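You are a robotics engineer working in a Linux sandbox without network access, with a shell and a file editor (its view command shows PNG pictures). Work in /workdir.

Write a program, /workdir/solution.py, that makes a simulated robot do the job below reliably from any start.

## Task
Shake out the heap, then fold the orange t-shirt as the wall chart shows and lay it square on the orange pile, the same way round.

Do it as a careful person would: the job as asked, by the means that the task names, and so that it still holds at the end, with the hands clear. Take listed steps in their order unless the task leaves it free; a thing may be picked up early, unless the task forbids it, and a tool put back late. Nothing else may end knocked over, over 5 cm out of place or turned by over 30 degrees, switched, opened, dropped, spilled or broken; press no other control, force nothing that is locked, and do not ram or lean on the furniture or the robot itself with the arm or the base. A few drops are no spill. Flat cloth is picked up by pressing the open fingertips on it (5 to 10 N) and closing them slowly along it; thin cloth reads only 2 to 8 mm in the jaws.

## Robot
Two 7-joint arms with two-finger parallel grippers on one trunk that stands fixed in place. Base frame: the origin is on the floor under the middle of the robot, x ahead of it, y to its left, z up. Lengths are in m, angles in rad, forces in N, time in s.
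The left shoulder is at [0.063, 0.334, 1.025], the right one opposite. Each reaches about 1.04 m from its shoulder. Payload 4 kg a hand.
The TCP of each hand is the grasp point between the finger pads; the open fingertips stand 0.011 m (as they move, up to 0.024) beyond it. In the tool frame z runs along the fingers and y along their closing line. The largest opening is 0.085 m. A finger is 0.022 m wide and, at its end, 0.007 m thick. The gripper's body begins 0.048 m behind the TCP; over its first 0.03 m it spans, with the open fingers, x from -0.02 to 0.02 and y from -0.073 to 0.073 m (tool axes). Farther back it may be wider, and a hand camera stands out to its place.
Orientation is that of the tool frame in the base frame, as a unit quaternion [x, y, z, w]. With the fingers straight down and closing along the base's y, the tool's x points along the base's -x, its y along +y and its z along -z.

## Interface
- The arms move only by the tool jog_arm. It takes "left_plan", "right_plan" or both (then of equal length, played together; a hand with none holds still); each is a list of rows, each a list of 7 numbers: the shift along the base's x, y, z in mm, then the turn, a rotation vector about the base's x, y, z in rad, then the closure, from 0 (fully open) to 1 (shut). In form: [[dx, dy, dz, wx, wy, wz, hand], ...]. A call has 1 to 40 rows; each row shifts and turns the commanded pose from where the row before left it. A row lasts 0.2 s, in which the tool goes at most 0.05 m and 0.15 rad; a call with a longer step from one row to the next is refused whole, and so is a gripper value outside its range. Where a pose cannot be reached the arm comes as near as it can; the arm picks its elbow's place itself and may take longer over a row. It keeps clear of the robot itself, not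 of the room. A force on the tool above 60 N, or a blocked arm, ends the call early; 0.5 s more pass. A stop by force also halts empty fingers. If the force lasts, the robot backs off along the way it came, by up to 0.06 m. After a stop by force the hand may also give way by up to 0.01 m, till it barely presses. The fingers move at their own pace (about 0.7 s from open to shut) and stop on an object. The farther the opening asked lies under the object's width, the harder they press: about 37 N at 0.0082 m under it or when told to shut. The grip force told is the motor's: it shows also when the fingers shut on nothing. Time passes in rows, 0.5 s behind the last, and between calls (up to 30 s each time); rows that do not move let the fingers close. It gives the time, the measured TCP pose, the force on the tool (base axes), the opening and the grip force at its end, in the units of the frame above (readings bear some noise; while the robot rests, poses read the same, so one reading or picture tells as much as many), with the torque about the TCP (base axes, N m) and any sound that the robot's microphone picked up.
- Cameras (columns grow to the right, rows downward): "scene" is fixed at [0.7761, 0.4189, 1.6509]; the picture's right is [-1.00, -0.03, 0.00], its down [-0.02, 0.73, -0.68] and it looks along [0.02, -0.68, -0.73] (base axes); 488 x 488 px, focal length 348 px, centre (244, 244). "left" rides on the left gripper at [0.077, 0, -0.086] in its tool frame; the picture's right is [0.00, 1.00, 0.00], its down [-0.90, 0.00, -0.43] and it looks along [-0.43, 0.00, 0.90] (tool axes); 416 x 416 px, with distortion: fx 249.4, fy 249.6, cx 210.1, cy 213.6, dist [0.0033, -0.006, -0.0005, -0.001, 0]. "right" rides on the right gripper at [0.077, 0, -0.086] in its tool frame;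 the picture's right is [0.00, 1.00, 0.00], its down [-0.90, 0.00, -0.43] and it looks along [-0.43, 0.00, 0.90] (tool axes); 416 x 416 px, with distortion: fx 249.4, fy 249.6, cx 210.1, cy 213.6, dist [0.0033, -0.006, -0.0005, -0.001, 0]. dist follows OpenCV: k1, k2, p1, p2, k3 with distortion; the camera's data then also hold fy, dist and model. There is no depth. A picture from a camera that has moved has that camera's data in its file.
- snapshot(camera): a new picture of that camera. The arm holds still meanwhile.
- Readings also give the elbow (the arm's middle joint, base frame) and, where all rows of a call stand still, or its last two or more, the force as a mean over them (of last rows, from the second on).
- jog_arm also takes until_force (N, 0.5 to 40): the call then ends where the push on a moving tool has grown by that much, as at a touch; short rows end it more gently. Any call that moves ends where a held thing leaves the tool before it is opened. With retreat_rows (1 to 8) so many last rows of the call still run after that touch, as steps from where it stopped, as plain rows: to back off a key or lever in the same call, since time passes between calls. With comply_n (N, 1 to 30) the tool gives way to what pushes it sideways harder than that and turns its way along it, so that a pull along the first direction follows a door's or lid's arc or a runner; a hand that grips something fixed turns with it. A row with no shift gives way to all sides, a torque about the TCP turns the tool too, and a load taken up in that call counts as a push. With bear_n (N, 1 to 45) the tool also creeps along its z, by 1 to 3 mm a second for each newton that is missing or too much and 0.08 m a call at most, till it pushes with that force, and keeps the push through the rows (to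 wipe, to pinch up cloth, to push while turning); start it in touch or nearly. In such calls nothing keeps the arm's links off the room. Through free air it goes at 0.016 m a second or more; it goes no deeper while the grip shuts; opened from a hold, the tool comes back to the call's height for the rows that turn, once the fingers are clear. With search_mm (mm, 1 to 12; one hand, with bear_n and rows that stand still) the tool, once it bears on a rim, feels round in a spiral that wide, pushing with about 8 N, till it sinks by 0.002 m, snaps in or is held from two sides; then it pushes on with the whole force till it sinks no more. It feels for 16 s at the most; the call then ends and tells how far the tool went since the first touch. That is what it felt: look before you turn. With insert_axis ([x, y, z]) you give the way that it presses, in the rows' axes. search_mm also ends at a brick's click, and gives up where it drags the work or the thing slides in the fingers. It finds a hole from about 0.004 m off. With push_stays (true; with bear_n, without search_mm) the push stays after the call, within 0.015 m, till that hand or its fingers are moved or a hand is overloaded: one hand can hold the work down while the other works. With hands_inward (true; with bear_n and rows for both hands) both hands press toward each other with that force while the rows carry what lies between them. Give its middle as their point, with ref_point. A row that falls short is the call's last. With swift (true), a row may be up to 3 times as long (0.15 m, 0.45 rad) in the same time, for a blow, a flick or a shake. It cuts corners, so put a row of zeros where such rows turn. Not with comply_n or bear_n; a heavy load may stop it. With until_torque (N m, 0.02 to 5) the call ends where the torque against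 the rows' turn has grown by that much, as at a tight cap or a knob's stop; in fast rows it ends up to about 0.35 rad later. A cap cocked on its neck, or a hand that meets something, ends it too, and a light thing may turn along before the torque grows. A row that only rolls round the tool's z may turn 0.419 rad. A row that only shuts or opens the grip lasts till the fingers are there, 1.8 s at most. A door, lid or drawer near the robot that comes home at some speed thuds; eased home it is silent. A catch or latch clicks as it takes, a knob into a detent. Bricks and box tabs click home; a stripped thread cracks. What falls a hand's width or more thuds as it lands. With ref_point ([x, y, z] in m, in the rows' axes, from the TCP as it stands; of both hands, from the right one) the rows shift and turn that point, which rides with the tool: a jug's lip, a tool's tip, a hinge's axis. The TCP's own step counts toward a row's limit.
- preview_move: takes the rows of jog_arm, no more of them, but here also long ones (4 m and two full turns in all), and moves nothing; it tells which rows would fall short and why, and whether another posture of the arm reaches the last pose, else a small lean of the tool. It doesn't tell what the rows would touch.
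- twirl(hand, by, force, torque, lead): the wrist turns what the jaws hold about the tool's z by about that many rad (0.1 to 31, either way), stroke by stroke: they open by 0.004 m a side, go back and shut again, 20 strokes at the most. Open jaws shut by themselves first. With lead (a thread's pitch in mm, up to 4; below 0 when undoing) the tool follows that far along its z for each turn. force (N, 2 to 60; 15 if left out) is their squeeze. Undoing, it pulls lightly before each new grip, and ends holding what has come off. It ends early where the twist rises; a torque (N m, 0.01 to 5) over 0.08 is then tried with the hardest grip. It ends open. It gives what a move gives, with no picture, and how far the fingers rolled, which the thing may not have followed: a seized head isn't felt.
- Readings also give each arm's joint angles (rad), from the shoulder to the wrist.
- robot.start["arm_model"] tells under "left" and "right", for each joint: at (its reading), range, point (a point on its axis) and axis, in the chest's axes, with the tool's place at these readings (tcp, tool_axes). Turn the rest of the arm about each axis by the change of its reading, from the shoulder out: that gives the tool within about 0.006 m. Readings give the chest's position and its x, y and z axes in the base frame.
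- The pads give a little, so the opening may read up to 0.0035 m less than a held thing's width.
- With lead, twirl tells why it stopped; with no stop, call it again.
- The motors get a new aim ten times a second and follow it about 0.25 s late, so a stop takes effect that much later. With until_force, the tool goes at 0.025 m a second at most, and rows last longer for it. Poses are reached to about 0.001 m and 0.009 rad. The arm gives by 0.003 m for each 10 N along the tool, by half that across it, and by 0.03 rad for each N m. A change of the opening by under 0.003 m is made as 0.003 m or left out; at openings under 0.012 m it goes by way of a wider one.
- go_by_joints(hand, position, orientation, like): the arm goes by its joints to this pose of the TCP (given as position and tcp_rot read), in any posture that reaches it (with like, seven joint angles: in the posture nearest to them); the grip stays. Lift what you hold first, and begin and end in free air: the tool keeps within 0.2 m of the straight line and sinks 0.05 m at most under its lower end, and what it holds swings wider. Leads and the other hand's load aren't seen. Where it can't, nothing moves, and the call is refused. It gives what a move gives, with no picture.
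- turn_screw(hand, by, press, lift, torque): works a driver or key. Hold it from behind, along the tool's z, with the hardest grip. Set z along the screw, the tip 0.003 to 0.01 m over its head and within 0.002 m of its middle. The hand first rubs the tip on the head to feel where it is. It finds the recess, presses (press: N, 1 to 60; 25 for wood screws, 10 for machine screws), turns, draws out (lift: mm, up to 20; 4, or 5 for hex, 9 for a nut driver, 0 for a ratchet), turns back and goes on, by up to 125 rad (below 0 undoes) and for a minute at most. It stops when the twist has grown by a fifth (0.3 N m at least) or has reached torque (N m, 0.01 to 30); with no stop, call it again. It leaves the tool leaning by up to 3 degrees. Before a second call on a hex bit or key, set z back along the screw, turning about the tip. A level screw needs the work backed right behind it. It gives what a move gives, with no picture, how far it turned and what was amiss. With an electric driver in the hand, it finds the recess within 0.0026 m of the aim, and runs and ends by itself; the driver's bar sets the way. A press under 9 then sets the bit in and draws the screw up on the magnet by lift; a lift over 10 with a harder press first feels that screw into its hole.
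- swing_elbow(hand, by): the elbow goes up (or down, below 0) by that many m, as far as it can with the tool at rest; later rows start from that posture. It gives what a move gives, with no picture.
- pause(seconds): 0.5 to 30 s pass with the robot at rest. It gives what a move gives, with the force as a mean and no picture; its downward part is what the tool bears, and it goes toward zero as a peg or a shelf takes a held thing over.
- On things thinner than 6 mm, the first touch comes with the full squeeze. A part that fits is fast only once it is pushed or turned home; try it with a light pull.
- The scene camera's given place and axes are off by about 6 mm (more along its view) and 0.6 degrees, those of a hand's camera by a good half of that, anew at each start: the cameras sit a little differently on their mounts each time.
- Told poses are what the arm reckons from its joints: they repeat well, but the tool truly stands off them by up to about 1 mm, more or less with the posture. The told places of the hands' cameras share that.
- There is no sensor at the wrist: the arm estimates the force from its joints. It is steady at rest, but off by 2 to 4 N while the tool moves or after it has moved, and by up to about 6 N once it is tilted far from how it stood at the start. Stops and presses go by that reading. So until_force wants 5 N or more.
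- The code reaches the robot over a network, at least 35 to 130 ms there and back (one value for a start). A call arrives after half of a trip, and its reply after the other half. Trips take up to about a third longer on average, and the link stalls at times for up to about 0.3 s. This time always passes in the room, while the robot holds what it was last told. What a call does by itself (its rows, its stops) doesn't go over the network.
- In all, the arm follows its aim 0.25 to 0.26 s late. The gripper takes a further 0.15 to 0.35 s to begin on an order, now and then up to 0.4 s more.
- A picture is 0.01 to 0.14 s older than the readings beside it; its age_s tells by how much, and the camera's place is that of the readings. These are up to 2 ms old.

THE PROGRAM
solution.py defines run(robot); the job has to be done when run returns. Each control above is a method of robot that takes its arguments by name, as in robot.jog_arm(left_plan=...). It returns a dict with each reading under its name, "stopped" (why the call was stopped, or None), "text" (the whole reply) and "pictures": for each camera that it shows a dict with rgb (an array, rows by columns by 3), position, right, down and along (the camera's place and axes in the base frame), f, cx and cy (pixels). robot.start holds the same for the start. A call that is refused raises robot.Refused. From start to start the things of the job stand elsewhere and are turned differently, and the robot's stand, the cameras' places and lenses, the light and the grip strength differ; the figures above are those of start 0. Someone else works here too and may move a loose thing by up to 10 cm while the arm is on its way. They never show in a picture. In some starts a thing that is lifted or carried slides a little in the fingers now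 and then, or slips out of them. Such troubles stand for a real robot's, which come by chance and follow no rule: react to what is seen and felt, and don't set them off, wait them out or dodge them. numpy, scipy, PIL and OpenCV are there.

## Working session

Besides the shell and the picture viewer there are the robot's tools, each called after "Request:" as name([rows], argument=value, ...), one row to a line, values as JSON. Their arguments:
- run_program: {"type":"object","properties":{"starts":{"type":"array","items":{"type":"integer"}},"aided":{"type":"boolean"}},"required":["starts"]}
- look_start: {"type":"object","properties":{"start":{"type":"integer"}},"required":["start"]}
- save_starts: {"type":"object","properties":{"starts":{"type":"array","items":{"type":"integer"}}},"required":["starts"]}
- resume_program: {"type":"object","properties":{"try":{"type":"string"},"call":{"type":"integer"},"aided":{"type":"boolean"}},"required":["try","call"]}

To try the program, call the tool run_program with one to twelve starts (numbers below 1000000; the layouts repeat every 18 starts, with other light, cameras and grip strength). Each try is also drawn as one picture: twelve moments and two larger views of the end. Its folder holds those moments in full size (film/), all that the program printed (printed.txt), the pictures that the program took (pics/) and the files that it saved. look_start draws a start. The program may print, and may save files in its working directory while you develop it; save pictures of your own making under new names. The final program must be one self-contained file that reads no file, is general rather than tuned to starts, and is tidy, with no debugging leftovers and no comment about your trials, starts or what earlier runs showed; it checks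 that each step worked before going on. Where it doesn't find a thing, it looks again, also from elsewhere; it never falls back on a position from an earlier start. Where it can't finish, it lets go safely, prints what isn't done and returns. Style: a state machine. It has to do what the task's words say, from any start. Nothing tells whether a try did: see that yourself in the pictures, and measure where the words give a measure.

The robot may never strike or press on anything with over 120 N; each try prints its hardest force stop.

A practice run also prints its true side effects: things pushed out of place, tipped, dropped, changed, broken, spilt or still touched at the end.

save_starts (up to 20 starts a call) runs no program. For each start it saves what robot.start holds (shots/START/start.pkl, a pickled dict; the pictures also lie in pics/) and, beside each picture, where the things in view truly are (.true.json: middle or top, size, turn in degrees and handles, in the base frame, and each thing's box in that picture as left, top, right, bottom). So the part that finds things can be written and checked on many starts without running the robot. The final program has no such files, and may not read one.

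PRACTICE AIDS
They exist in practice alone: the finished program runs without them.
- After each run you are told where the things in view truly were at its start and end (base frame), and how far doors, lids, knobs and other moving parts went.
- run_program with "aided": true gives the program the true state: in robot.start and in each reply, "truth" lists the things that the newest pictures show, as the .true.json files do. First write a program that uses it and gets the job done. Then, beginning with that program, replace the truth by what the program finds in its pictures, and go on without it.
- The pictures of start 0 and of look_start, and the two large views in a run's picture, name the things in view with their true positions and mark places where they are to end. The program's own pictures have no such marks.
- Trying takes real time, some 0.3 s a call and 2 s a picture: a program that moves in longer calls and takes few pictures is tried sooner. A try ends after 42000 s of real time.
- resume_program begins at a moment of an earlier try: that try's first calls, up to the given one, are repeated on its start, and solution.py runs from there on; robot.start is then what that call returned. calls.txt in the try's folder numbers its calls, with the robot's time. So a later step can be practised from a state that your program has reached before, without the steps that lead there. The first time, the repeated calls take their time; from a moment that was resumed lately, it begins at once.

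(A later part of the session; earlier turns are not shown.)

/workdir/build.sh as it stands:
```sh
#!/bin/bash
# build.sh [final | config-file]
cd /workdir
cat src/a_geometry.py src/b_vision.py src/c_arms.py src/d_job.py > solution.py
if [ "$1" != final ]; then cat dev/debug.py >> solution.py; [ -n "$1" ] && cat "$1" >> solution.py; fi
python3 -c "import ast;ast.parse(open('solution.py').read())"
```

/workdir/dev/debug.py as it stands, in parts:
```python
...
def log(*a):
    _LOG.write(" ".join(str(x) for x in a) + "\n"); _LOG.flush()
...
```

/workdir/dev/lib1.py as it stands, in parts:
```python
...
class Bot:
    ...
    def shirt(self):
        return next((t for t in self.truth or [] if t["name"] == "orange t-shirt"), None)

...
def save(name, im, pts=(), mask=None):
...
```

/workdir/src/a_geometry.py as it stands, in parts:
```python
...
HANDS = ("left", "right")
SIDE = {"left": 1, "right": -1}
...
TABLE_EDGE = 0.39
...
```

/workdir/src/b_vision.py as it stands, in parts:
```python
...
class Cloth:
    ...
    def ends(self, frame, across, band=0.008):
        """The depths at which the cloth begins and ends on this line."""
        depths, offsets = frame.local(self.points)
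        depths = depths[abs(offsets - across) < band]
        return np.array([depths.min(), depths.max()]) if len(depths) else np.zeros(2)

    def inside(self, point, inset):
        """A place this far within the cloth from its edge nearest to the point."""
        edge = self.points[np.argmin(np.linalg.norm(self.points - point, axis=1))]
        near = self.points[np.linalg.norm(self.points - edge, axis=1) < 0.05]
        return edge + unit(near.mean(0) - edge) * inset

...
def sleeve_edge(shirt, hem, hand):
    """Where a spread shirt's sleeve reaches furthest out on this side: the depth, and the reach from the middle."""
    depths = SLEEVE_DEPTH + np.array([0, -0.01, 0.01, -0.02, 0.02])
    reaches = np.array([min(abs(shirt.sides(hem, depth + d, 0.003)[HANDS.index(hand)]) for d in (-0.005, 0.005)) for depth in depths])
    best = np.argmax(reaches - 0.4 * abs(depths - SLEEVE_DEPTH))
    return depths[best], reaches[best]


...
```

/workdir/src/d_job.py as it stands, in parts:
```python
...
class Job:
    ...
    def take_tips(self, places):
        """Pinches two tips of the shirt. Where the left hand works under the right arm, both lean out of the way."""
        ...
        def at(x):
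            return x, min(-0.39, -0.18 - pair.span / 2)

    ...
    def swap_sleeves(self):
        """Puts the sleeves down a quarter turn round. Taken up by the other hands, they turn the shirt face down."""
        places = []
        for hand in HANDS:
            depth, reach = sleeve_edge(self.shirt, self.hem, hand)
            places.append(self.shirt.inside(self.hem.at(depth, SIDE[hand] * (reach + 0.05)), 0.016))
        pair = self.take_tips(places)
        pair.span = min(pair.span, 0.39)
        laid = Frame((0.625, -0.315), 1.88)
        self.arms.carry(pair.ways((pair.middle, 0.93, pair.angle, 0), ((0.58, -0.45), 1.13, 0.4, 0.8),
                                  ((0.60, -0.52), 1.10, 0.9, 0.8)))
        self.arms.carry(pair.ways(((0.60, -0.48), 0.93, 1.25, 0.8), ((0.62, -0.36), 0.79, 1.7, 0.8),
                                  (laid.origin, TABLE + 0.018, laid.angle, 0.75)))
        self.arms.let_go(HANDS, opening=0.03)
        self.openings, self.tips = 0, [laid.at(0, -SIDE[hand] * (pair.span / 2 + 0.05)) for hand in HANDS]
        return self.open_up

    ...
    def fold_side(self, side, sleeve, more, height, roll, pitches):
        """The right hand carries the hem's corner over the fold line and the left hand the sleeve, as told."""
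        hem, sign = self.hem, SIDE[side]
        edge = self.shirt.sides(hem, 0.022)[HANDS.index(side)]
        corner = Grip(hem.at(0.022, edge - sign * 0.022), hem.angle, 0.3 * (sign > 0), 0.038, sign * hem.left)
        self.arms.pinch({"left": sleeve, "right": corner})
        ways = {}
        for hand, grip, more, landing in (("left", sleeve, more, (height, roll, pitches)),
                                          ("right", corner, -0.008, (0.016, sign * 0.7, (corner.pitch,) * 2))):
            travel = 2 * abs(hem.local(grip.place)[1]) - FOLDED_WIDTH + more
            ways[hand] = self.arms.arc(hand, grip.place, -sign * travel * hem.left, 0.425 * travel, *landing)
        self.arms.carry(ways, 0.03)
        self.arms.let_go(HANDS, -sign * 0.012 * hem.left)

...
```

```bash
cd /workdir && cat > dev/picmap.py <<'EOF'
import glob,re
def picfile(run,n):
    """the right-camera picture of my call number n"""
    d='/workdir/runs/'+run
    ns=[int(m.group(1)) for m in re.finditer(r'#(\d+) snap right',open(d+'/log.txt').read())]
    fs=[f for f in sorted(glob.glob(d+'/pics/*_right.png')) if not f.endswith('000_right.png')]
    return fs[ns.index(n)] if len(ns)==len(fs) else fs[ns.index(n)]
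EOF
sed -i "s|^def pic(run,n).*|exec(open('dev/picmap.py').read())\ndef pic(run,n): return picfile(run,n).split('runs/')[1][:-10]|" dev/dry_steps.py; python3 dev/dry.py
```

```text
shake_out -> open_up rows 58 gap 0.577 left d 0.402..0.402 wx 0.36 z 1.000 right d 0.481..0.718 wx 0.26 z 0.771
open_up -> assess rows 63 gap 0.328 left d 0.550..0.721 wx 0.30 z 0.773 right d 0.481..0.655 wx 0.26 z 0.770
open_up -> assess rows 69 gap 0.301 left d 0.402..0.722 wx 0.30 z 0.773 right d 0.454..0.626 wx 0.26 z 0.770
open_up -> assess rows 68 gap 0.137 left d 0.402..0.713 wx 0.32 z 0.771 right d 0.481..0.636 wx 0.26 z 0.773
assess -> swap_sleeves rows 2 gap 0.644 left d 0.402..0.402 wx 0.36 z 1.000 right d 0.481..0.481 wx 0.26 z 1.179
swap_sleeves -> open_up rows 54 gap 0.155 left d 0.572..0.728 wx 0.34 z 0.772 right d 0.461..0.568 wx 0.41 z 0.770
[array([ 0.80768562, -0.25664114]), array([ 0.44231438, -0.37335886])]
spread -> assess rows 57 gap 0.042 left d 0.590..0.725 wx 0.27 z 0.773 right d 0.326..0.723 wx 0.19 z 0.771
assess -> swap_sleeves rows 2 gap 0.644 left d 0.402..0.402 wx 0.36 z 1.000 right d 0.481..0.481 wx 0.26 z 1.179
swap_sleeves -> open_up rows 53 gap 0.055 left d 0.601..0.728 wx 0.36 z 0.773 right d 0.365..0.493 wx 0.36 z 0.770
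[array([ 0.71307178, -0.2868655 ]), array([ 0.53692822, -0.3431345 ])]
spread -> assess rows 57 gap 0.108 left d 0.593..0.721 wx 0.27 z 0.773 right d 0.324..0.729 wx 0.19 z 0.771
assess -> spread rows 2 gap 0.644 left d 0.402..0.402 wx 0.36 z 1.000 right d 0.481..0.481 wx 0.26 z 1.179
swap_sleeves -> open_up rows 53 gap 0.059 left d 0.600..0.726 wx 0.36 z 0.771 right d 0.371..0.497 wx 0.37 z 0.770
[array([ 0.71852519, -0.28512341]), array([ 0.53147481, -0.34487659])]
spread -> assess rows 56 gap 0.146 left d 0.588..0.727 wx 0.27 z 0.774 right d 0.326..0.723 wx 0.19 z 0.771
assess -> spread rows 2 gap 0.644 left d 0.402..0.402 wx 0.36 z 1.000 right d 0.481..0.481 wx 0.26 z 1.179
swap_sleeves -> open_up rows 53 gap 0.059 left d 0.599..0.731 wx 0.36 z 0.772 right d 0.371..0.497 wx 0.37 z 0.770
[array([ 0.71867744, -0.28507477]), array([ 0.53132256, -0.34492523])]
spread -> assess rows 57 gap 0.116 left d 0.586..0.719 wx 0.26 z 0.773 right d 0.328..0.724 wx 0.19 z 0.771
assess -> spread rows 2 gap 0.644 left d 0.402..0.402 wx 0.36 z 1.000 right d 0.481..0.481 wx 0.26 z 1.179
swap_sleeves -> open_up rows 56 gap 0.183 left d 0.561..0.706 wx 0.30 z 0.770 right d 0.484..0.612 wx 0.44 z 0.770
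[array([ 0.85838117, -0.24044646]), array([ 0.39161883, -0.38955354])]
spread -> assess rows 57 gap 0.053 left d 0.588..0.725 wx 0.27 z 0.773 right d 0.327..0.723 wx 0.19 z 0.771
open_up -> assess rows 65 gap 0.309 left d 0.560..0.718 wx 0.30 z 0.772 right d 0.376..0.636 wx 0.29 z 0.770
assess -> fold_left rows 2 gap 0.644 left d 0.402..0.402 wx 0.36 z 1.000 right d 0.481..0.481 wx 0.26 z 1.179
[ 0.77088201 -0.39074952] 0.012153921013333235 [(np.float64(0.325), np.float64(0.1986836278716773)), (np.float64(0.315), np.float64(0.20950500326111499))]
swap_sleeves -> open_up rows 55 gap 0.186 left d 0.562..0.704 wx 0.30 z 0.770 right d 0.467..0.608 wx 0.44 z 0.770
fold_left -> slide_over rows 32 gap 0.129 left d 0.402..0.611 wx 0.27 z 0.775 right d 0.421..0.633 wx 0.27 z 0.774
assess -> spread rows 2 gap 0.644 left d 0.402..0.402 wx 0.36 z 1.000 right d 0.481..0.481 wx 0.26 z 1.179
fold_left -> slide_over rows 32 gap 0.136 left d 0.558..0.598 wx 0.30 z 0.775 right d 0.421..0.642 wx 0.27 z 0.774
slide_over -> slide_over rows 27 gap 0.197 left d 0.402..0.716 wx 0.36 z 0.777 right d 0.385..0.423 wx 0.27 z 0.776
slide_over -> slide_over rows 21 gap 0.174 left d 0.402..0.726 wx 0.36 z 0.778 right d 0.387..0.426 wx 0.27 z 0.776
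slide_over -> slide_over rows 21 gap 0.174 left d 0.402..0.726 wx 0.36 z 0.778 right d 0.387..0.426 wx 0.27 z 0.776
slide_over -> fold_right rows 2 gap 0.526 left d 0.402..0.402 wx 0.36 z 1.000 right d 0.421..0.421 wx 0.27 z 1.109
[ 0.77806247 -0.28911104] 0.008784199508179658
fold_right -> fold_hem rows 37 gap 0.074 left d 0.403..0.717 wx 0.31 z 0.773 right d 0.698..0.727 wx 0.74 z 0.772
fold_hem -> turn_over rows 45 gap 0.190 left d 0.402..0.726 wx 0.24 z 0.773 right d 0.260..0.651 wx 0.24 z 0.773
[ 0.77987385 -0.29280843] -0.0023889108879617815
turn_over -> inspect rows 54 gap 0.150 left d 0.366..0.728 wx 0.35 z 0.776 right d 0.371..0.656 wx 0.27 z 0.776
inspect -> None rows 2 gap 0.388 left d 0.402..0.402 wx 0.36 z 1.000 right d 0.491..0.491 wx 0.37 z 1.079
the shirt does not lie square on the pile
<bound method Job.shake_out of <__main__.Job object at 0x7f17d152fa10>>
```

```bash
cd /workdir && python3 - <<'EOF'
p='src/d_job.py'; s=open(p).read()
s=s.replace('''        places = []
        for hand in HANDS:
            depth, reach = sleeve_edge(self.shirt, self.hem, hand)
            places.append(self.shirt.inside(self.hem.at(depth, SIDE[hand] * (reach + 0.05)), 0.016))
        pair = self.take_tips(places)
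''','''        beside = self.hem.at(self.hem.origin[0] - TABLE_EDGE - 0.07)
        pair = self.take_tips([self.shirt.inside(beside + (0, 0.33 * SIDE[hand]), 0.016) for hand in HANDS])
''')
s=s.replace("hem.angle, 0.3 * (sign > 0), 0.038, sign * hem.left)","hem.angle, 0.45, 0.038, sign * hem.left)").replace("(corner.pitch,) * 2","(0.45, 0.45)")
open(p,'w').write(s)
EOF
python3 dev/dry.py | grep -A1 -E "^(swap|fold_)" | cut -c1-130; cat > dev/cfg.py <<'EOF'
PEEK = {"swap_sleeves": ["scene"], "fold_side": ["scene"]}
STOP = lambda name, job, spy, real: real > 4500 and name in ("shake_out", "open_up", "swap_sleeves", "spread") or real > 6300
EOF
./build.sh dev/cfg.py
```

```text
swap_sleeves -> open_up rows 55 gap 0.183 left d 0.561..0.711 wx 0.30 z 0.770 right d 0.503..0.612 wx 0.44 z 0.770
[array([ 0.85838117, -0.24044646]), array([ 0.39161883, -0.38955354])]
--
swap_sleeves -> open_up rows 55 gap 0.183 left d 0.561..0.711 wx 0.30 z 0.770 right d 0.505..0.612 wx 0.44 z 0.770
[array([ 0.85838117, -0.24044646]), array([ 0.39161883, -0.38955354])]
--
swap_sleeves -> open_up rows 55 gap 0.183 left d 0.561..0.689 wx 0.30 z 0.770 right d 0.436..0.612 wx 0.41 z 0.770
[array([ 0.85838117, -0.24044646]), array([ 0.39161883, -0.38955354])]
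--
swap_sleeves -> open_up rows 55 gap 0.184 left d 0.562..0.709 wx 0.30 z 0.770 right d 0.460..0.610 wx 0.44 z 0.770
[array([ 0.85615782, -0.24115671]), array([ 0.39384218, -0.38884329])]
--
swap_sleeves -> open_up rows 56 gap 0.183 left d 0.561..0.705 wx 0.30 z 0.770 right d 0.486..0.612 wx 0.44 z 0.770
[array([ 0.85838117, -0.24044646]), array([ 0.39161883, -0.38955354])]
--
swap_sleeves -> open_up rows 55 gap 0.186 left d 0.562..0.704 wx 0.30 z 0.770 right d 0.467..0.608 wx 0.44 z 0.770
fold_left -> slide_over rows 32 gap 0.139 left d 0.402..0.611 wx 0.27 z 0.775 right d 0.421..0.581 wx 0.27 z 0.773
assess -> spread rows 2 gap 0.644 left d 0.402..0.402 wx 0.36 z 1.000 right d 0.481..0.481 wx 0.26 z 1.179
fold_left -> slide_over rows 32 gap 0.147 left d 0.558..0.598 wx 0.30 z 0.775 right d 0.421..0.593 wx 0.27 z 0.773
slide_over -> slide_over rows 27 gap 0.197 left d 0.402..0.716 wx 0.36 z 0.777 right d 0.385..0.423 wx 0.27 z 0.776
--
fold_right -> fold_hem rows 37 gap 0.094 left d 0.403..0.717 wx 0.31 z 0.773 right d 0.550..0.587 wx 0.59 z 0.773
fold_hem -> turn_over rows 45 gap 0.190 left d 0.402..0.726 wx 0.24 z 0.773 right d 0.260..0.651 wx 0.24 z 0.773
[ 0.77987385 -0.29280843] -0.0023889108879617815
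```

Request:
run_program(starts=[42,43,44,45,46,47,48,49,50,51,52,53], aided=true)

```text
start 42: the program ran to its end; ended at 440 s after 150 calls; force stops 0; side effects: none; picture: runs/022_start42/film.png
truly, at the start (base frame, m): orange t-shirt middle [0.524, -0.341, 0.772], its own corners (two of the hem, then the upper outer ends) [[0.445, -0.345, 0.741], [0.517, -0.336, 0.741], [0.573, -0.439, 0.741], [0.469, -0.264, 0.741]], the middle of its top edge [0.608, -0.363, 0.745], 21% lying open; folded orange t-shirt middle [0.61, -0.014, 0.771], turned -74.0 degrees; folded orange t-shirt middle [0.619, -0.002, 0.75], turned -77.0 degrees
truly, at the end (base frame, m): orange t-shirt middle [0.606, -0.012, 0.793], its own corners (two of the hem, then the upper outer ends) [[0.676, 0.124, 0.759], [0.729, -0.018, 0.789], [0.643, -0.006, 0.791], [0.635, -0.034, 0.796]], the middle of its top edge [0.711, -0.006, 0.792], 29% lying open; folded orange t-shirt middle [0.61, -0.014, 0.771], turned -74.0 degrees; folded orange t-shirt middle [0.619, -0.002, 0.75], turned -77.0 degrees
The shirt lies folded on the pile.

start 43: the program ran to its end; ended at 508 s after 182 calls; force stops 0; side effects: none; picture: runs/022_start43/film.png
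truly, at the start (base frame, m): orange t-shirt middle [0.518, -0.359, 0.772], its own corners (two of the hem, then the upper outer ends) [[0.597, -0.355, 0.741], [0.525, -0.364, 0.741], [0.469, -0.261, 0.741], [0.573, -0.436, 0.741]], the middle of its top edge [0.434, -0.337, 0.745], 20% lying open; folded orange t-shirt middle [0.615, -0.007, 0.771], turned -101.0 degrees; folded orange t-shirt middle [0.625, -0.009, 0.75], turned -103.0 degrees
truly, at the end (base frame, m): orange t-shirt middle [0.612, -0.003, 0.793], its own corners (two of the hem, then the upper outer ends) [[0.732, 0.074, 0.776], [0.714, -0.08, 0.79], [0.618, -0.024, 0.786], [0.649, -0.042, 0.794]], the middle of its top edge [0.708, -0.032, 0.787], 29% lying open; folded orange t-shirt middle [0.615, -0.007, 0.771], turned -101.0 degrees; folded orange t-shirt middle [0.625, -0.009, 0.75], turned -103.0 degrees
The shirt lies folded on the pile.

start 44: the program ran to its end; ended at 464 s after 163 calls; force stops 0; side effects: none; picture: runs/022_start44/film.png
truly, at the start (base frame, m): orange t-shirt middle [0.521, -0.363, 0.775], its own corners (two of the hem, then the upper outer ends) [[0.514, -0.407, 0.741], [0.494, -0.357, 0.742], [0.512, -0.247, 0.741], [0.579, -0.403, 0.741]], the middle of its top edge [0.522, -0.334, 0.797], 18% lying open; folded orange t-shirt middle [0.632, -0.044, 0.771], turned -101.0 degrees; folded orange t-shirt middle [0.642, -0.046, 0.75], turned -104.0 degrees
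truly, at the end (base frame, m): orange t-shirt middle [0.628, -0.037, 0.792], its own corners (two of the hem, then the upper outer ends) [[0.757, 0.043, 0.764], [0.721, -0.13, 0.794], [0.669, -0.105, 0.792], [0.661, -0.018, 0.786]], the middle of its top edge [0.729, -0.043, 0.789], 31% lying open; folded orange t-shirt middle [0.632, -0.044, 0.771], turned -101.0 degrees; folded orange t-shirt middle [0.642, -0.046, 0.75], turned -104.0 degrees
Not done: the shirt does not lie square on the pile.

start 45: the program ran to its end; ended at 558 s after 182 calls; force stops 0; side effects: none; picture: runs/022_start45/film.png
truly, at the start (base frame, m): orange t-shirt middle [0.518, -0.359, 0.772], its own corners (two of the hem, then the upper outer ends) [[0.597, -0.355, 0.741], [0.525, -0.364, 0.741], [0.469, -0.261, 0.741], [0.573, -0.436, 0.741]], the middle of its top edge [0.434, -0.337, 0.745], 20% lying open; folded orange t-shirt middle [0.631, -0.025, 0.771], turned -107.0 degrees; folded orange t-shirt middle [0.641, -0.024, 0.75], turned -110.0 degrees
truly, at the end (base frame, m): orange t-shirt middle [0.633, -0.012, 0.792], its own corners (two of the hem, then the upper outer ends) [[0.765, 0.055, 0.749], [0.728, -0.09, 0.793], [0.66, -0.028, 0.792], [0.662, -0.049, 0.794]], the middle of its top edge [0.727, -0.049, 0.791], 28% lying open; folded orange t-shirt middle [0.631, -0.025, 0.771], turned -107.0 degrees; folded orange t-shirt middle [0.641, -0.024, 0.75], turned -110.0 degrees
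Not done: the shirt does not lie square on the pile.

start 46: the program ran to its end; ended at 480 s after 163 calls; force stops 0; side effects: none; picture: runs/022_start46/film.png
truly, at the start (base frame, m): orange t-shirt middle [0.521, -0.363, 0.775], its own corners (two of the hem, then the upper outer ends) [[0.514, -0.407, 0.741], [0.494, -0.357, 0.742], [0.512, -0.247, 0.741], [0.579, -0.403, 0.741]], the middle of its top edge [0.522, -0.334, 0.797], 18% lying open; folded orange t-shirt middle [0.628, -0.032, 0.771], turned -110.0 degrees; folded orange t-shirt middle [0.637, -0.029, 0.75], turned -112.0 degrees
truly, at the end (base frame, m): orange t-shirt middle [0.62, -0.025, 0.792], its own corners (two of the hem, then the upper outer ends) [[0.77, 0.018, 0.786], [0.708, -0.15, 0.779], [0.642, -0.038, 0.789], [0.667, -0.009, 0.791]], the middle of its top edge [0.71, -0.059, 0.791], 32% lying open; folded orange t-shirt middle [0.628, -0.032, 0.771], turned -110.0 degrees; folded orange t-shirt middle [0.637, -0.029, 0.75], turned -112.0 degrees
Not done: the shirt does not lie square on the pile.

start 47: the program ran to its end; ended at 456 s after 163 calls; force stops 0; side effects: none; picture: runs/022_start47/film.png
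truly, at the start (base frame, m): orange t-shirt middle [0.524, -0.341, 0.772], its own corners (two of the hem, then the upper outer ends) [[0.445, -0.345, 0.741], [0.517, -0.336, 0.741], [0.573, -0.439, 0.741], [0.469, -0.264, 0.741]], the middle of its top edge [0.608, -0.363, 0.745], 21% lying open; folded orange t-shirt middle [0.681, -0.016, 0.771], turned -100.0 degrees
truly, at the end (base frame, m): orange t-shirt middle [0.673, -0.008, 0.794], its own corners (two of the hem, then the upper outer ends) [[0.807, 0.066, 0.783], [0.776, -0.093, 0.791], [0.688, -0.044, 0.793], [0.698, 0.011, 0.8]], the middle of its top edge [0.769, -0.019, 0.793], 29% lying open; folded orange t-shirt middle [0.681, -0.016, 0.771], turned -100.0 degrees; folded orange t-shirt middle [0.691, -0.019, 0.75], turned -103.0 degrees
The shirt lies folded on the pile.

start 48: the program ran to its end; ended at 672 s after 239 calls; force stops 0; side effects: none; picture: runs/022_start48/film.png
truly, at the start (base frame, m): orange t-shirt middle [0.524, -0.341, 0.772], its own corners (two of the hem, then the upper outer ends) [[0.445, -0.345, 0.741], [0.517, -0.336, 0.741], [0.574, -0.439, 0.741], [0.469, -0.264, 0.741]], the middle of its top edge [0.608, -0.363, 0.745], 21% lying open; folded orange t-shirt middle [0.666, -0.019, 0.771], turned -73.0 degrees; folded orange t-shirt middle [0.675, -0.007, 0.75], turned -76.0 degrees
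truly, at the end (base frame, m): orange t-shirt middle [0.512, -0.422, 0.747], its own corners (two of the hem, then the upper outer ends) [[0.459, -0.16, 0.753], [0.555, -0.339, 0.749], [0.397, -0.618, 0.763], [0.716, -0.343, 0.745]], the middle of its top edge [0.595, -0.575, 0.742], 59% lying open; folded orange t-shirt middle [0.666, -0.019, 0.771], turned -73.0 degrees
spread: the left hand does not hold the shirt
dev stop before open_up

start 49: the program ran to its end; ended at 347 s after 119 calls; force stops 0; side effects: none; picture: runs/022_start49/film.png
truly, at the start (base frame, m): orange t-shirt middle [0.521, -0.337, 0.775], its own corners (two of the hem, then the upper outer ends) [[0.528, -0.293, 0.741], [0.548, -0.343, 0.742], [0.531, -0.452, 0.741], [0.463, -0.297, 0.741]], the middle of its top edge [0.521, -0.366, 0.796], 18% lying open; folded orange t-shirt middle [0.66, -0.031, 0.771], turned -115.0 degrees; folded orange t-shirt middle [0.669, -0.026, 0.75], turned -117.0 degrees
truly, at the end (base frame, m): orange t-shirt middle [0.652, -0.02, 0.794], its own corners (two of the hem, then the upper outer ends) [[0.808, 0.016, 0.786], [0.735, -0.127, 0.794], [0.661, -0.027, 0.786], [0.657, -0.031, 0.801]], the middle of its top edge [0.735, -0.051, 0.796], 30% lying open; folded orange t-shirt middle [0.66, -0.031, 0.771], turned -115.0 degrees; folded orange t-shirt middle [0.669, -0.026, 0.75], turned -117.0 degrees
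Not done: the shirt does not lie square on the pile.

start 50: the program ran to its end; ended at 523 s after 182 calls; force stops 0; side effects: none; picture: runs/022_start50/film.png
truly, at the start (base frame, m): orange t-shirt middle [0.521, -0.363, 0.775], its own corners (two of the hem, then the upper outer ends) [[0.514, -0.407, 0.741], [0.494, -0.357, 0.742], [0.512, -0.247, 0.741], [0.579, -0.402, 0.741]], the middle of its top edge [0.522, -0.333, 0.797], 18% lying open; folded orange t-shirt middle [0.688, 0.003, 0.771], turned -108.0 degrees; folded orange t-shirt middle [0.698, 0.005, 0.75], turned -110.0 degrees
truly, at the end (base frame, m): orange t-shirt middle [0.683, 0.008, 0.793], its own corners (two of the hem, then the upper outer ends) [[0.823, 0.076, 0.771], [0.775, -0.086, 0.794], [0.694, -0.002, 0.793], [0.707, -0.02, 0.791]], the middle of its top edge [0.768, -0.033, 0.791], 31% lying open; folded orange t-shirt middle [0.688, 0.003, 0.771], turned -108.0 degrees; folded orange t-shirt middle [0.698, 0.005, 0.75], turned -110.0 degrees
The shirt lies folded on the pile.

start 51: the program ran to its end; ended at 520 s after 182 calls; force stops 0; side effects: none; picture: runs/022_start51/film.png
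truly, at the start (base frame, m): orange t-shirt middle [0.518, -0.359, 0.772], its own corners (two of the hem, then the upper outer ends) [[0.597, -0.355, 0.741], [0.525, -0.364, 0.741], [0.469, -0.261, 0.741], [0.573, -0.436, 0.741]], the middle of its top edge [0.434, -0.337, 0.745], 20% lying open; folded orange t-shirt middle [0.642, -0.054, 0.771], turned -86.0 degrees; folded orange t-shirt middle [0.654, -0.047, 0.75], turned -88.0 degrees; pumpkin lid middle [0.686, -0.865, 0.777], turned -90.0 degrees
truly, at the end (base frame, m): orange t-shirt middle [0.633, -0.045, 0.793], its own corners (two of the hem, then the upper outer ends) [[0.742, 0.062, 0.781], [0.753, -0.078, 0.794], [0.657, -0.046, 0.788], [0.662, -0.025, 0.8]], the middle of its top edge [0.735, -0.052, 0.798], 28% lying open; folded orange t-shirt middle [0.642, -0.054, 0.771], turned -86.0 degrees; folded orange t-shirt middle [0.654, -0.047, 0.75], turned -88.0 degrees
The shirt lies folded on the pile.

start 52: the program ran to its end; ended at 482 s after 164 calls; force stops 0; side effects: none; picture: runs/022_start52/film.png
truly, at the start (base frame, m): orange t-shirt middle [0.524, -0.341, 0.772], its own corners (two of the hem, then the upper outer ends) [[0.445, -0.345, 0.741], [0.517, -0.336, 0.741], [0.573, -0.439, 0.741], [0.469, -0.264, 0.741]], the middle of its top edge [0.608, -0.363, 0.745], 21% lying open; folded orange t-shirt middle [0.623, -0.04, 0.771], turned -66.0 degrees; folded orange t-shirt middle [0.631, -0.034, 0.75], turned -69.0 degrees
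truly, at the end (base frame, m): orange t-shirt middle [0.619, -0.034, 0.792], its own corners (two of the hem, then the upper outer ends) [[0.687, 0.096, 0.781], [0.755, -0.055, 0.796], [0.644, -0.04, 0.789], [0.648, 0.033, 0.787]], the middle of its top edge [0.717, -0.011, 0.788], 30% lying open; folded orange t-shirt middle [0.623, -0.04, 0.771], turned -66.0 degrees; folded orange t-shirt middle [0.631, -0.034, 0.75], turned -69.0 degrees
The shirt lies folded on the pile.

start 53: the program ran to its end; ended at 351 s after 119 calls; force stops 0; side effects: none; picture: runs/022_start53/film.png
truly, at the start (base frame, m): orange t-shirt middle [0.521, -0.337, 0.775], its own corners (two of the hem, then the upper outer ends) [[0.528, -0.293, 0.741], [0.548, -0.343, 0.742], [0.531, -0.453, 0.741], [0.463, -0.297, 0.741]], the middle of its top edge [0.52, -0.367, 0.796], 18% lying open; folded orange t-shirt middle [0.614, -0.041, 0.771], turned -102.0 degrees; folded orange t-shirt middle [0.623, -0.042, 0.75], turned -105.0 degrees
truly, at the end (base frame, m): orange t-shirt middle [0.608, -0.036, 0.794], its own corners (two of the hem, then the upper outer ends) [[0.737, 0.046, 0.781], [0.705, -0.109, 0.792], [0.643, -0.039, 0.786], [0.643, -0.033, 0.804]], the middle of its top edge [0.703, -0.049, 0.796], 30% lying open; folded orange t-shirt middle [0.614, -0.041, 0.771], turned -102.0 degrees; folded orange t-shirt middle [0.623, -0.042, 0.75], turned -105.0 degrees
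The shirt lies folded on the pile.
```

```bash
cd /workdir; cp -r src dev/src_022; for d in runs/022_*; do echo -n "${d#*start}: "; grep -E '^STATE' $d/log.txt | awk '{printf "%s ", $2} END{print $5}' | sed 's/assess //g; s/survey //'; done; grep -h "= inspect" runs/022_*/log.txt | cut -c20-200; cat > ends.py <<'EOF'
import sys,glob,re,numpy as np,cv2
from PIL import Image
# ends.py out run : top map + side look of each try
ims=[]
for d in sorted(glob.glob('runs/%s_*'%sys.argv[2])):
    if len(sys.argv)>3 and d.split('start')[1] not in sys.argv[3:]: continue
    f=sorted(glob.glob(d+'/v*_inspect.png'))
    if not f: continue
    x,y,a=map(float,re.findall(r'pile=F\((\S+) (\S+) (\S+)deg',open(d+'/log.txt').read())[-1]); a=np.radians(a)
    h=np.array([np.cos(a),np.sin(a)]); l=np.array([-h[1],h[0]]); c=np.array([x,y])-h*.1125
    g=np.arange(-160,160)*0.001; P=c-g[:,None,None]*h-g[None,20:-20,None]*l
    cells=np.float32((np.array([1.0,.24])-P)/.002)
    top=cv2.remap(np.array(Image.open(f[-1]).convert('RGB')),cells[...,1],cells[...,0],cv2.INTER_CUBIC)
    cv2.rectangle(top,(140-94,160-114),(140+94,160+114),(255,255,255),1)
    cv2.putText(top,d.split('start')[1],(3,16),0,.6,(255,255,255),2)
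    side=np.array(Image.open(sorted(glob.glob(d+'/pics/*_right.png'))[-1]).convert('RGB'))[90:290,68:348]
    ims.append(np.vstack([top,side]))
cols=6 if len(ims)>6 else len(ims)
while len(ims)%cols: ims.append(ims[0]*0)
Image.fromarray(np.vstack([np.hstack(ims[i:i+cols]) for i in range(0,len(ims),cols)])).save(sys.argv[1])
EOF
python3 ends.py m.png 022
```

```text
42: shake_out open_up swap_sleeves open_up spread fold_left slide_over slide_over fold_right fold_hem turn_over inspect [3138/416]
43: shake_out open_up open_up spread swap_sleeves open_up spread fold_left slide_over slide_over fold_right fold_hem turn_over inspect [3218/483]
44: shake_out open_up spread swap_sleeves open_up spread fold_left slide_over slide_over fold_right fold_hem turn_over inspect [3103/439]
45: shake_out open_up open_up spread swap_sleeves open_up spread fold_left slide_over slide_over fold_right fold_hem turn_over inspect [3600/535]
46: shake_out open_up spread swap_sleeves open_up spread fold_left slide_over slide_over fold_right fold_hem turn_over inspect [3246/456]
47: shake_out open_up spread swap_sleeves open_up spread fold_left slide_over slide_over fold_right fold_hem turn_over inspect [2824/432]
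48: shake_out open_up spread swap_sleeves open_up spread recover shake_out open_up open_up open_up open_up shake_out open_up shake_out open_up [4653/658]
49: shake_out open_up spread fold_left slide_over slide_over fold_right fold_hem turn_over inspect [2106/321]
50: shake_out open_up open_up spread swap_sleeves open_up spread fold_left slide_over slide_over fold_right fold_hem turn_over inspect [3566/499]
51: shake_out open_up open_up spread swap_sleeves open_up spread fold_left slide_over slide_over fold_right fold_hem turn_over inspect [3334/497]
52: shake_out open_up spread swap_sleeves open_up spread fold_left slide_over slide_over fold_right fold_hem turn_over inspect [3100/460]
53: shake_out open_up spread fold_left slide_over slide_over fold_right fold_hem turn_over inspect [2050/324]
e top=Cloth(0.037 p27) frame=F(0.716 0.027 17deg) length=0.218 width=0.203 corners=[[0.002,-0.002],[-0.005,0.016],[0.009,-0.002],[0.002,0.016]] pile=F(0.715 0.019 17deg)
e top=Cloth(0.038 p26) frame=F(0.727 -0.020 -10deg) length=0.216 width=0.196 corners=[[0.001,0.001],[-0.003,0.014],[0.009,-0.008],[0.004,0.005]] pile=F(0.723 -0.027 -12deg)
e top=Cloth(0.040 p21) frame=F(0.739 -0.054 -8deg) length=0.214 width=0.214 corners=[[-0.002,-0.005],[-0.01,0.027],[0.006,-0.021],[-0.002,0.011]] pile=F(0.740 -0.064 -11deg)
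e top=Cloth(0.037 p21) frame=F(0.746 -0.046 -17deg) length=0.223 width=0.200 corners=[[0.005,0.001],[0.007,0.017],[0.007,-0.003],[0.009,0.013]] pile=F(0.739 -0.054 -18deg)
e top=Cloth(0.040 p15) frame=F(0.731 -0.073 -22deg) length=0.219 width=0.209 corners=[[-0.01,-0.015],[0.004,0.006],[-0.002,-0.011],[0.012,0.01]] pile=F(0.731 -0.067 -20deg)
e top=Cloth(0.037 p20) frame=F(0.787 -0.028 -10deg) length=0.215 width=0.198 corners=[[-0.005,0.001],[-0.005,0.014],[0.004,-0.005],[0.004,0.009]] pile=F(0.787 -0.035 -11deg)
e top=Cloth(0.039 p18) frame=F(0.770 -0.073 -26deg) length=0.227 width=0.200 corners=[[0.006,-0.005],[0.015,0.009],[0.005,-0.001],[0.015,0.012]] pile=F(0.760 -0.075 -25deg)
e top=Cloth(0.040 p22) frame=F(0.794 -0.030 -19deg) length=0.219 width=0.213 corners=[[-0.007,-0.012],[0.004,0.015],[-0.0,-0.013],[0.01,0.014]] pile=F(0.793 -0.030 -18deg)
e top=Cloth(0.036 p25) frame=F(0.751 -0.033 5deg) length=0.213 width=0.188 corners=[[-0.004,0.009],[-0.01,0.013],[0.009,0.004],[0.003,0.007]] pile=F(0.752 -0.044 4deg)
e top=Cloth(0.039 p22) frame=F(0.728 0.010 24deg) length=0.222 width=0.204 corners=[[0.006,-0.007],[-0.001,0.012],[0.008,-0.004],[0.001,0.014]] pile=F(0.724 0.007 24deg)
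e top=Cloth(0.039 p28) frame=F(0.724 -0.057 -12deg) length=0.215 width=0.202 corners=[[-0.003,-0.003],[-0.001,0.016],[0.006,-0.007],[0.008,0.011]] pile=F(0.721 -0.063 -13deg)
```

View /workdir/m.png

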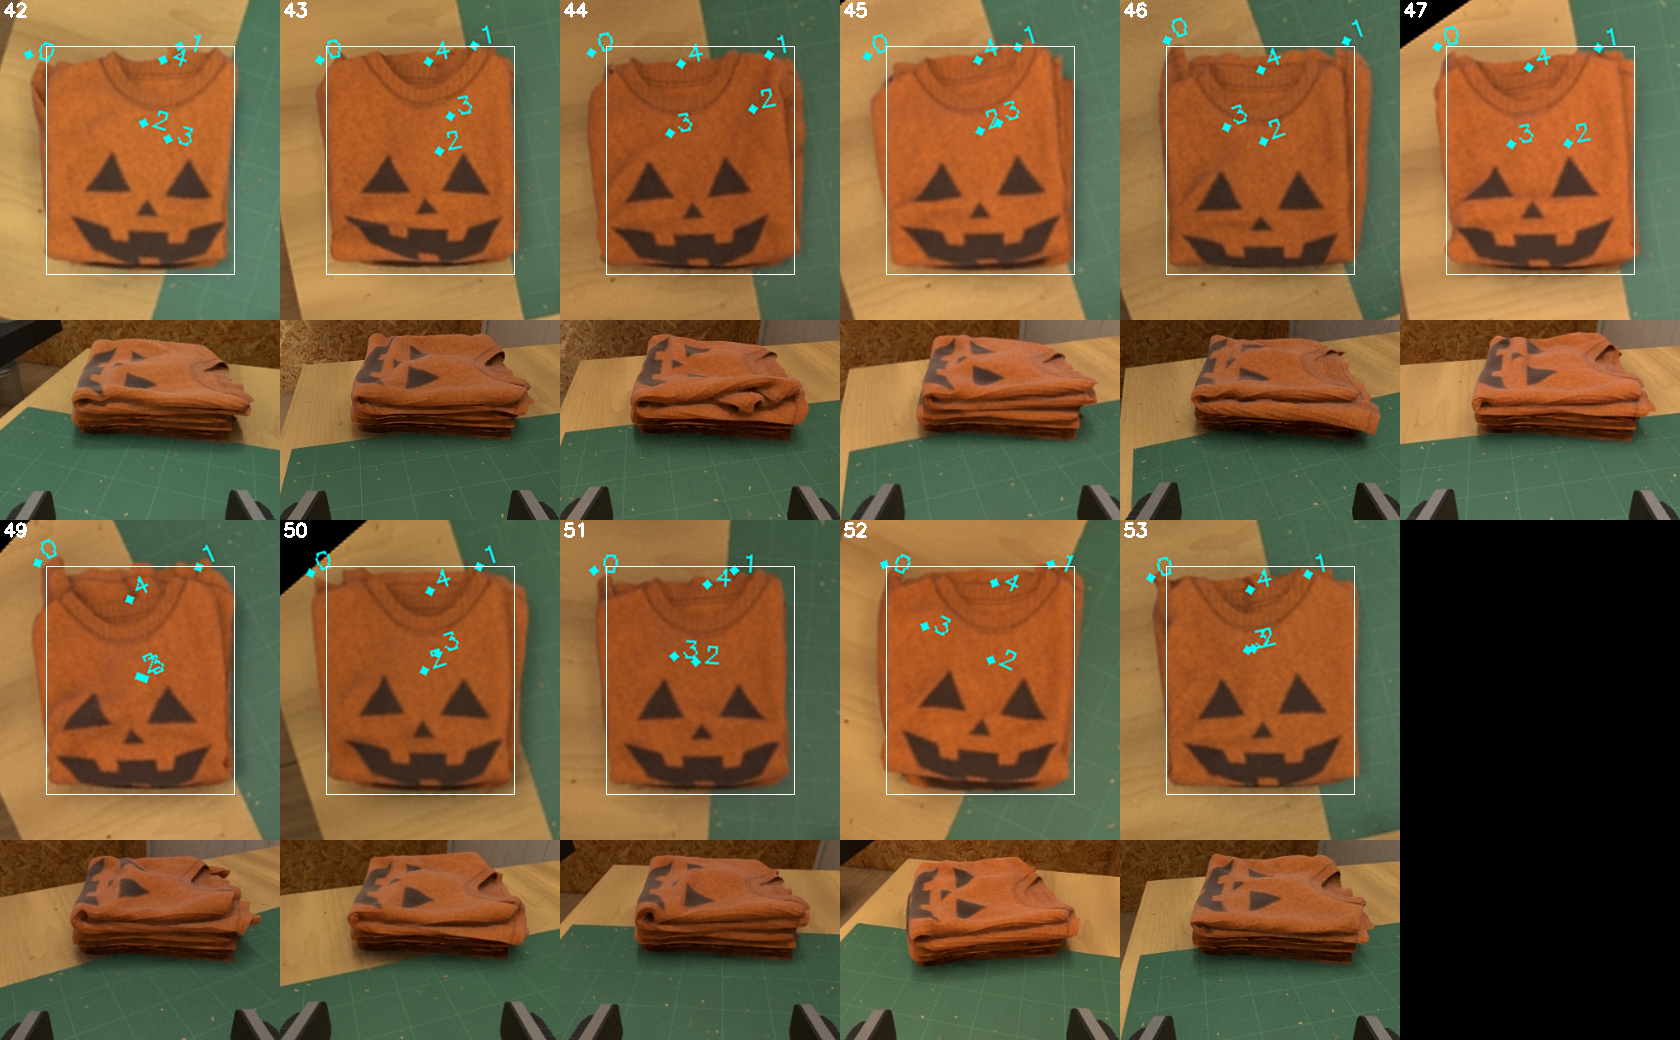

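```bash
cd /workdir && cat > stages.py <<'EOF'
import sys,glob,numpy as np,cv2
from PIL import Image
# stages.py out run starts... : spread, left fold, slid, strip, package of each try (last attempt)
rows=[]
for s in sys.argv[3:]:
    d='runs/%s_start%s'%(sys.argv[2],s); g=lambda n:sorted(glob.glob(d+'/v*_%s.png'%n))
    L=g('fold_left')[-1:]; after=lambda n:[f for f in g(n) if L and f>L[0][:-14]]
    so=after('slide_over'); row=[]
    for f,(c0,c1) in ((L,(185,445)),(so[:1],(235,445)),(so[-1:],(195,405)),(after('fold_hem')[:1],(195,335)),(after('turn_over')[-1:],(195,335))):
        im=np.array(Image.open(f[0]).convert('RGB'))[90:330,c0:c1] if f else np.zeros((240,c1-c0,3),np.uint8)
        row.append(cv2.resize(im,None,fx=1.6,fy=1.6,interpolation=cv2.INTER_CUBIC))
    r=np.hstack(row); cv2.putText(r,s,(3,16),0,.6,(255,255,255),2); rows.append(r)
Image.fromarray(np.vstack(rows)).save(sys.argv[1])
EOF
python3 stages.py m.png 022 42 44 45 46; python3 stages.py m2.png 022 49 50 51 53
```

```text
(no output)
```

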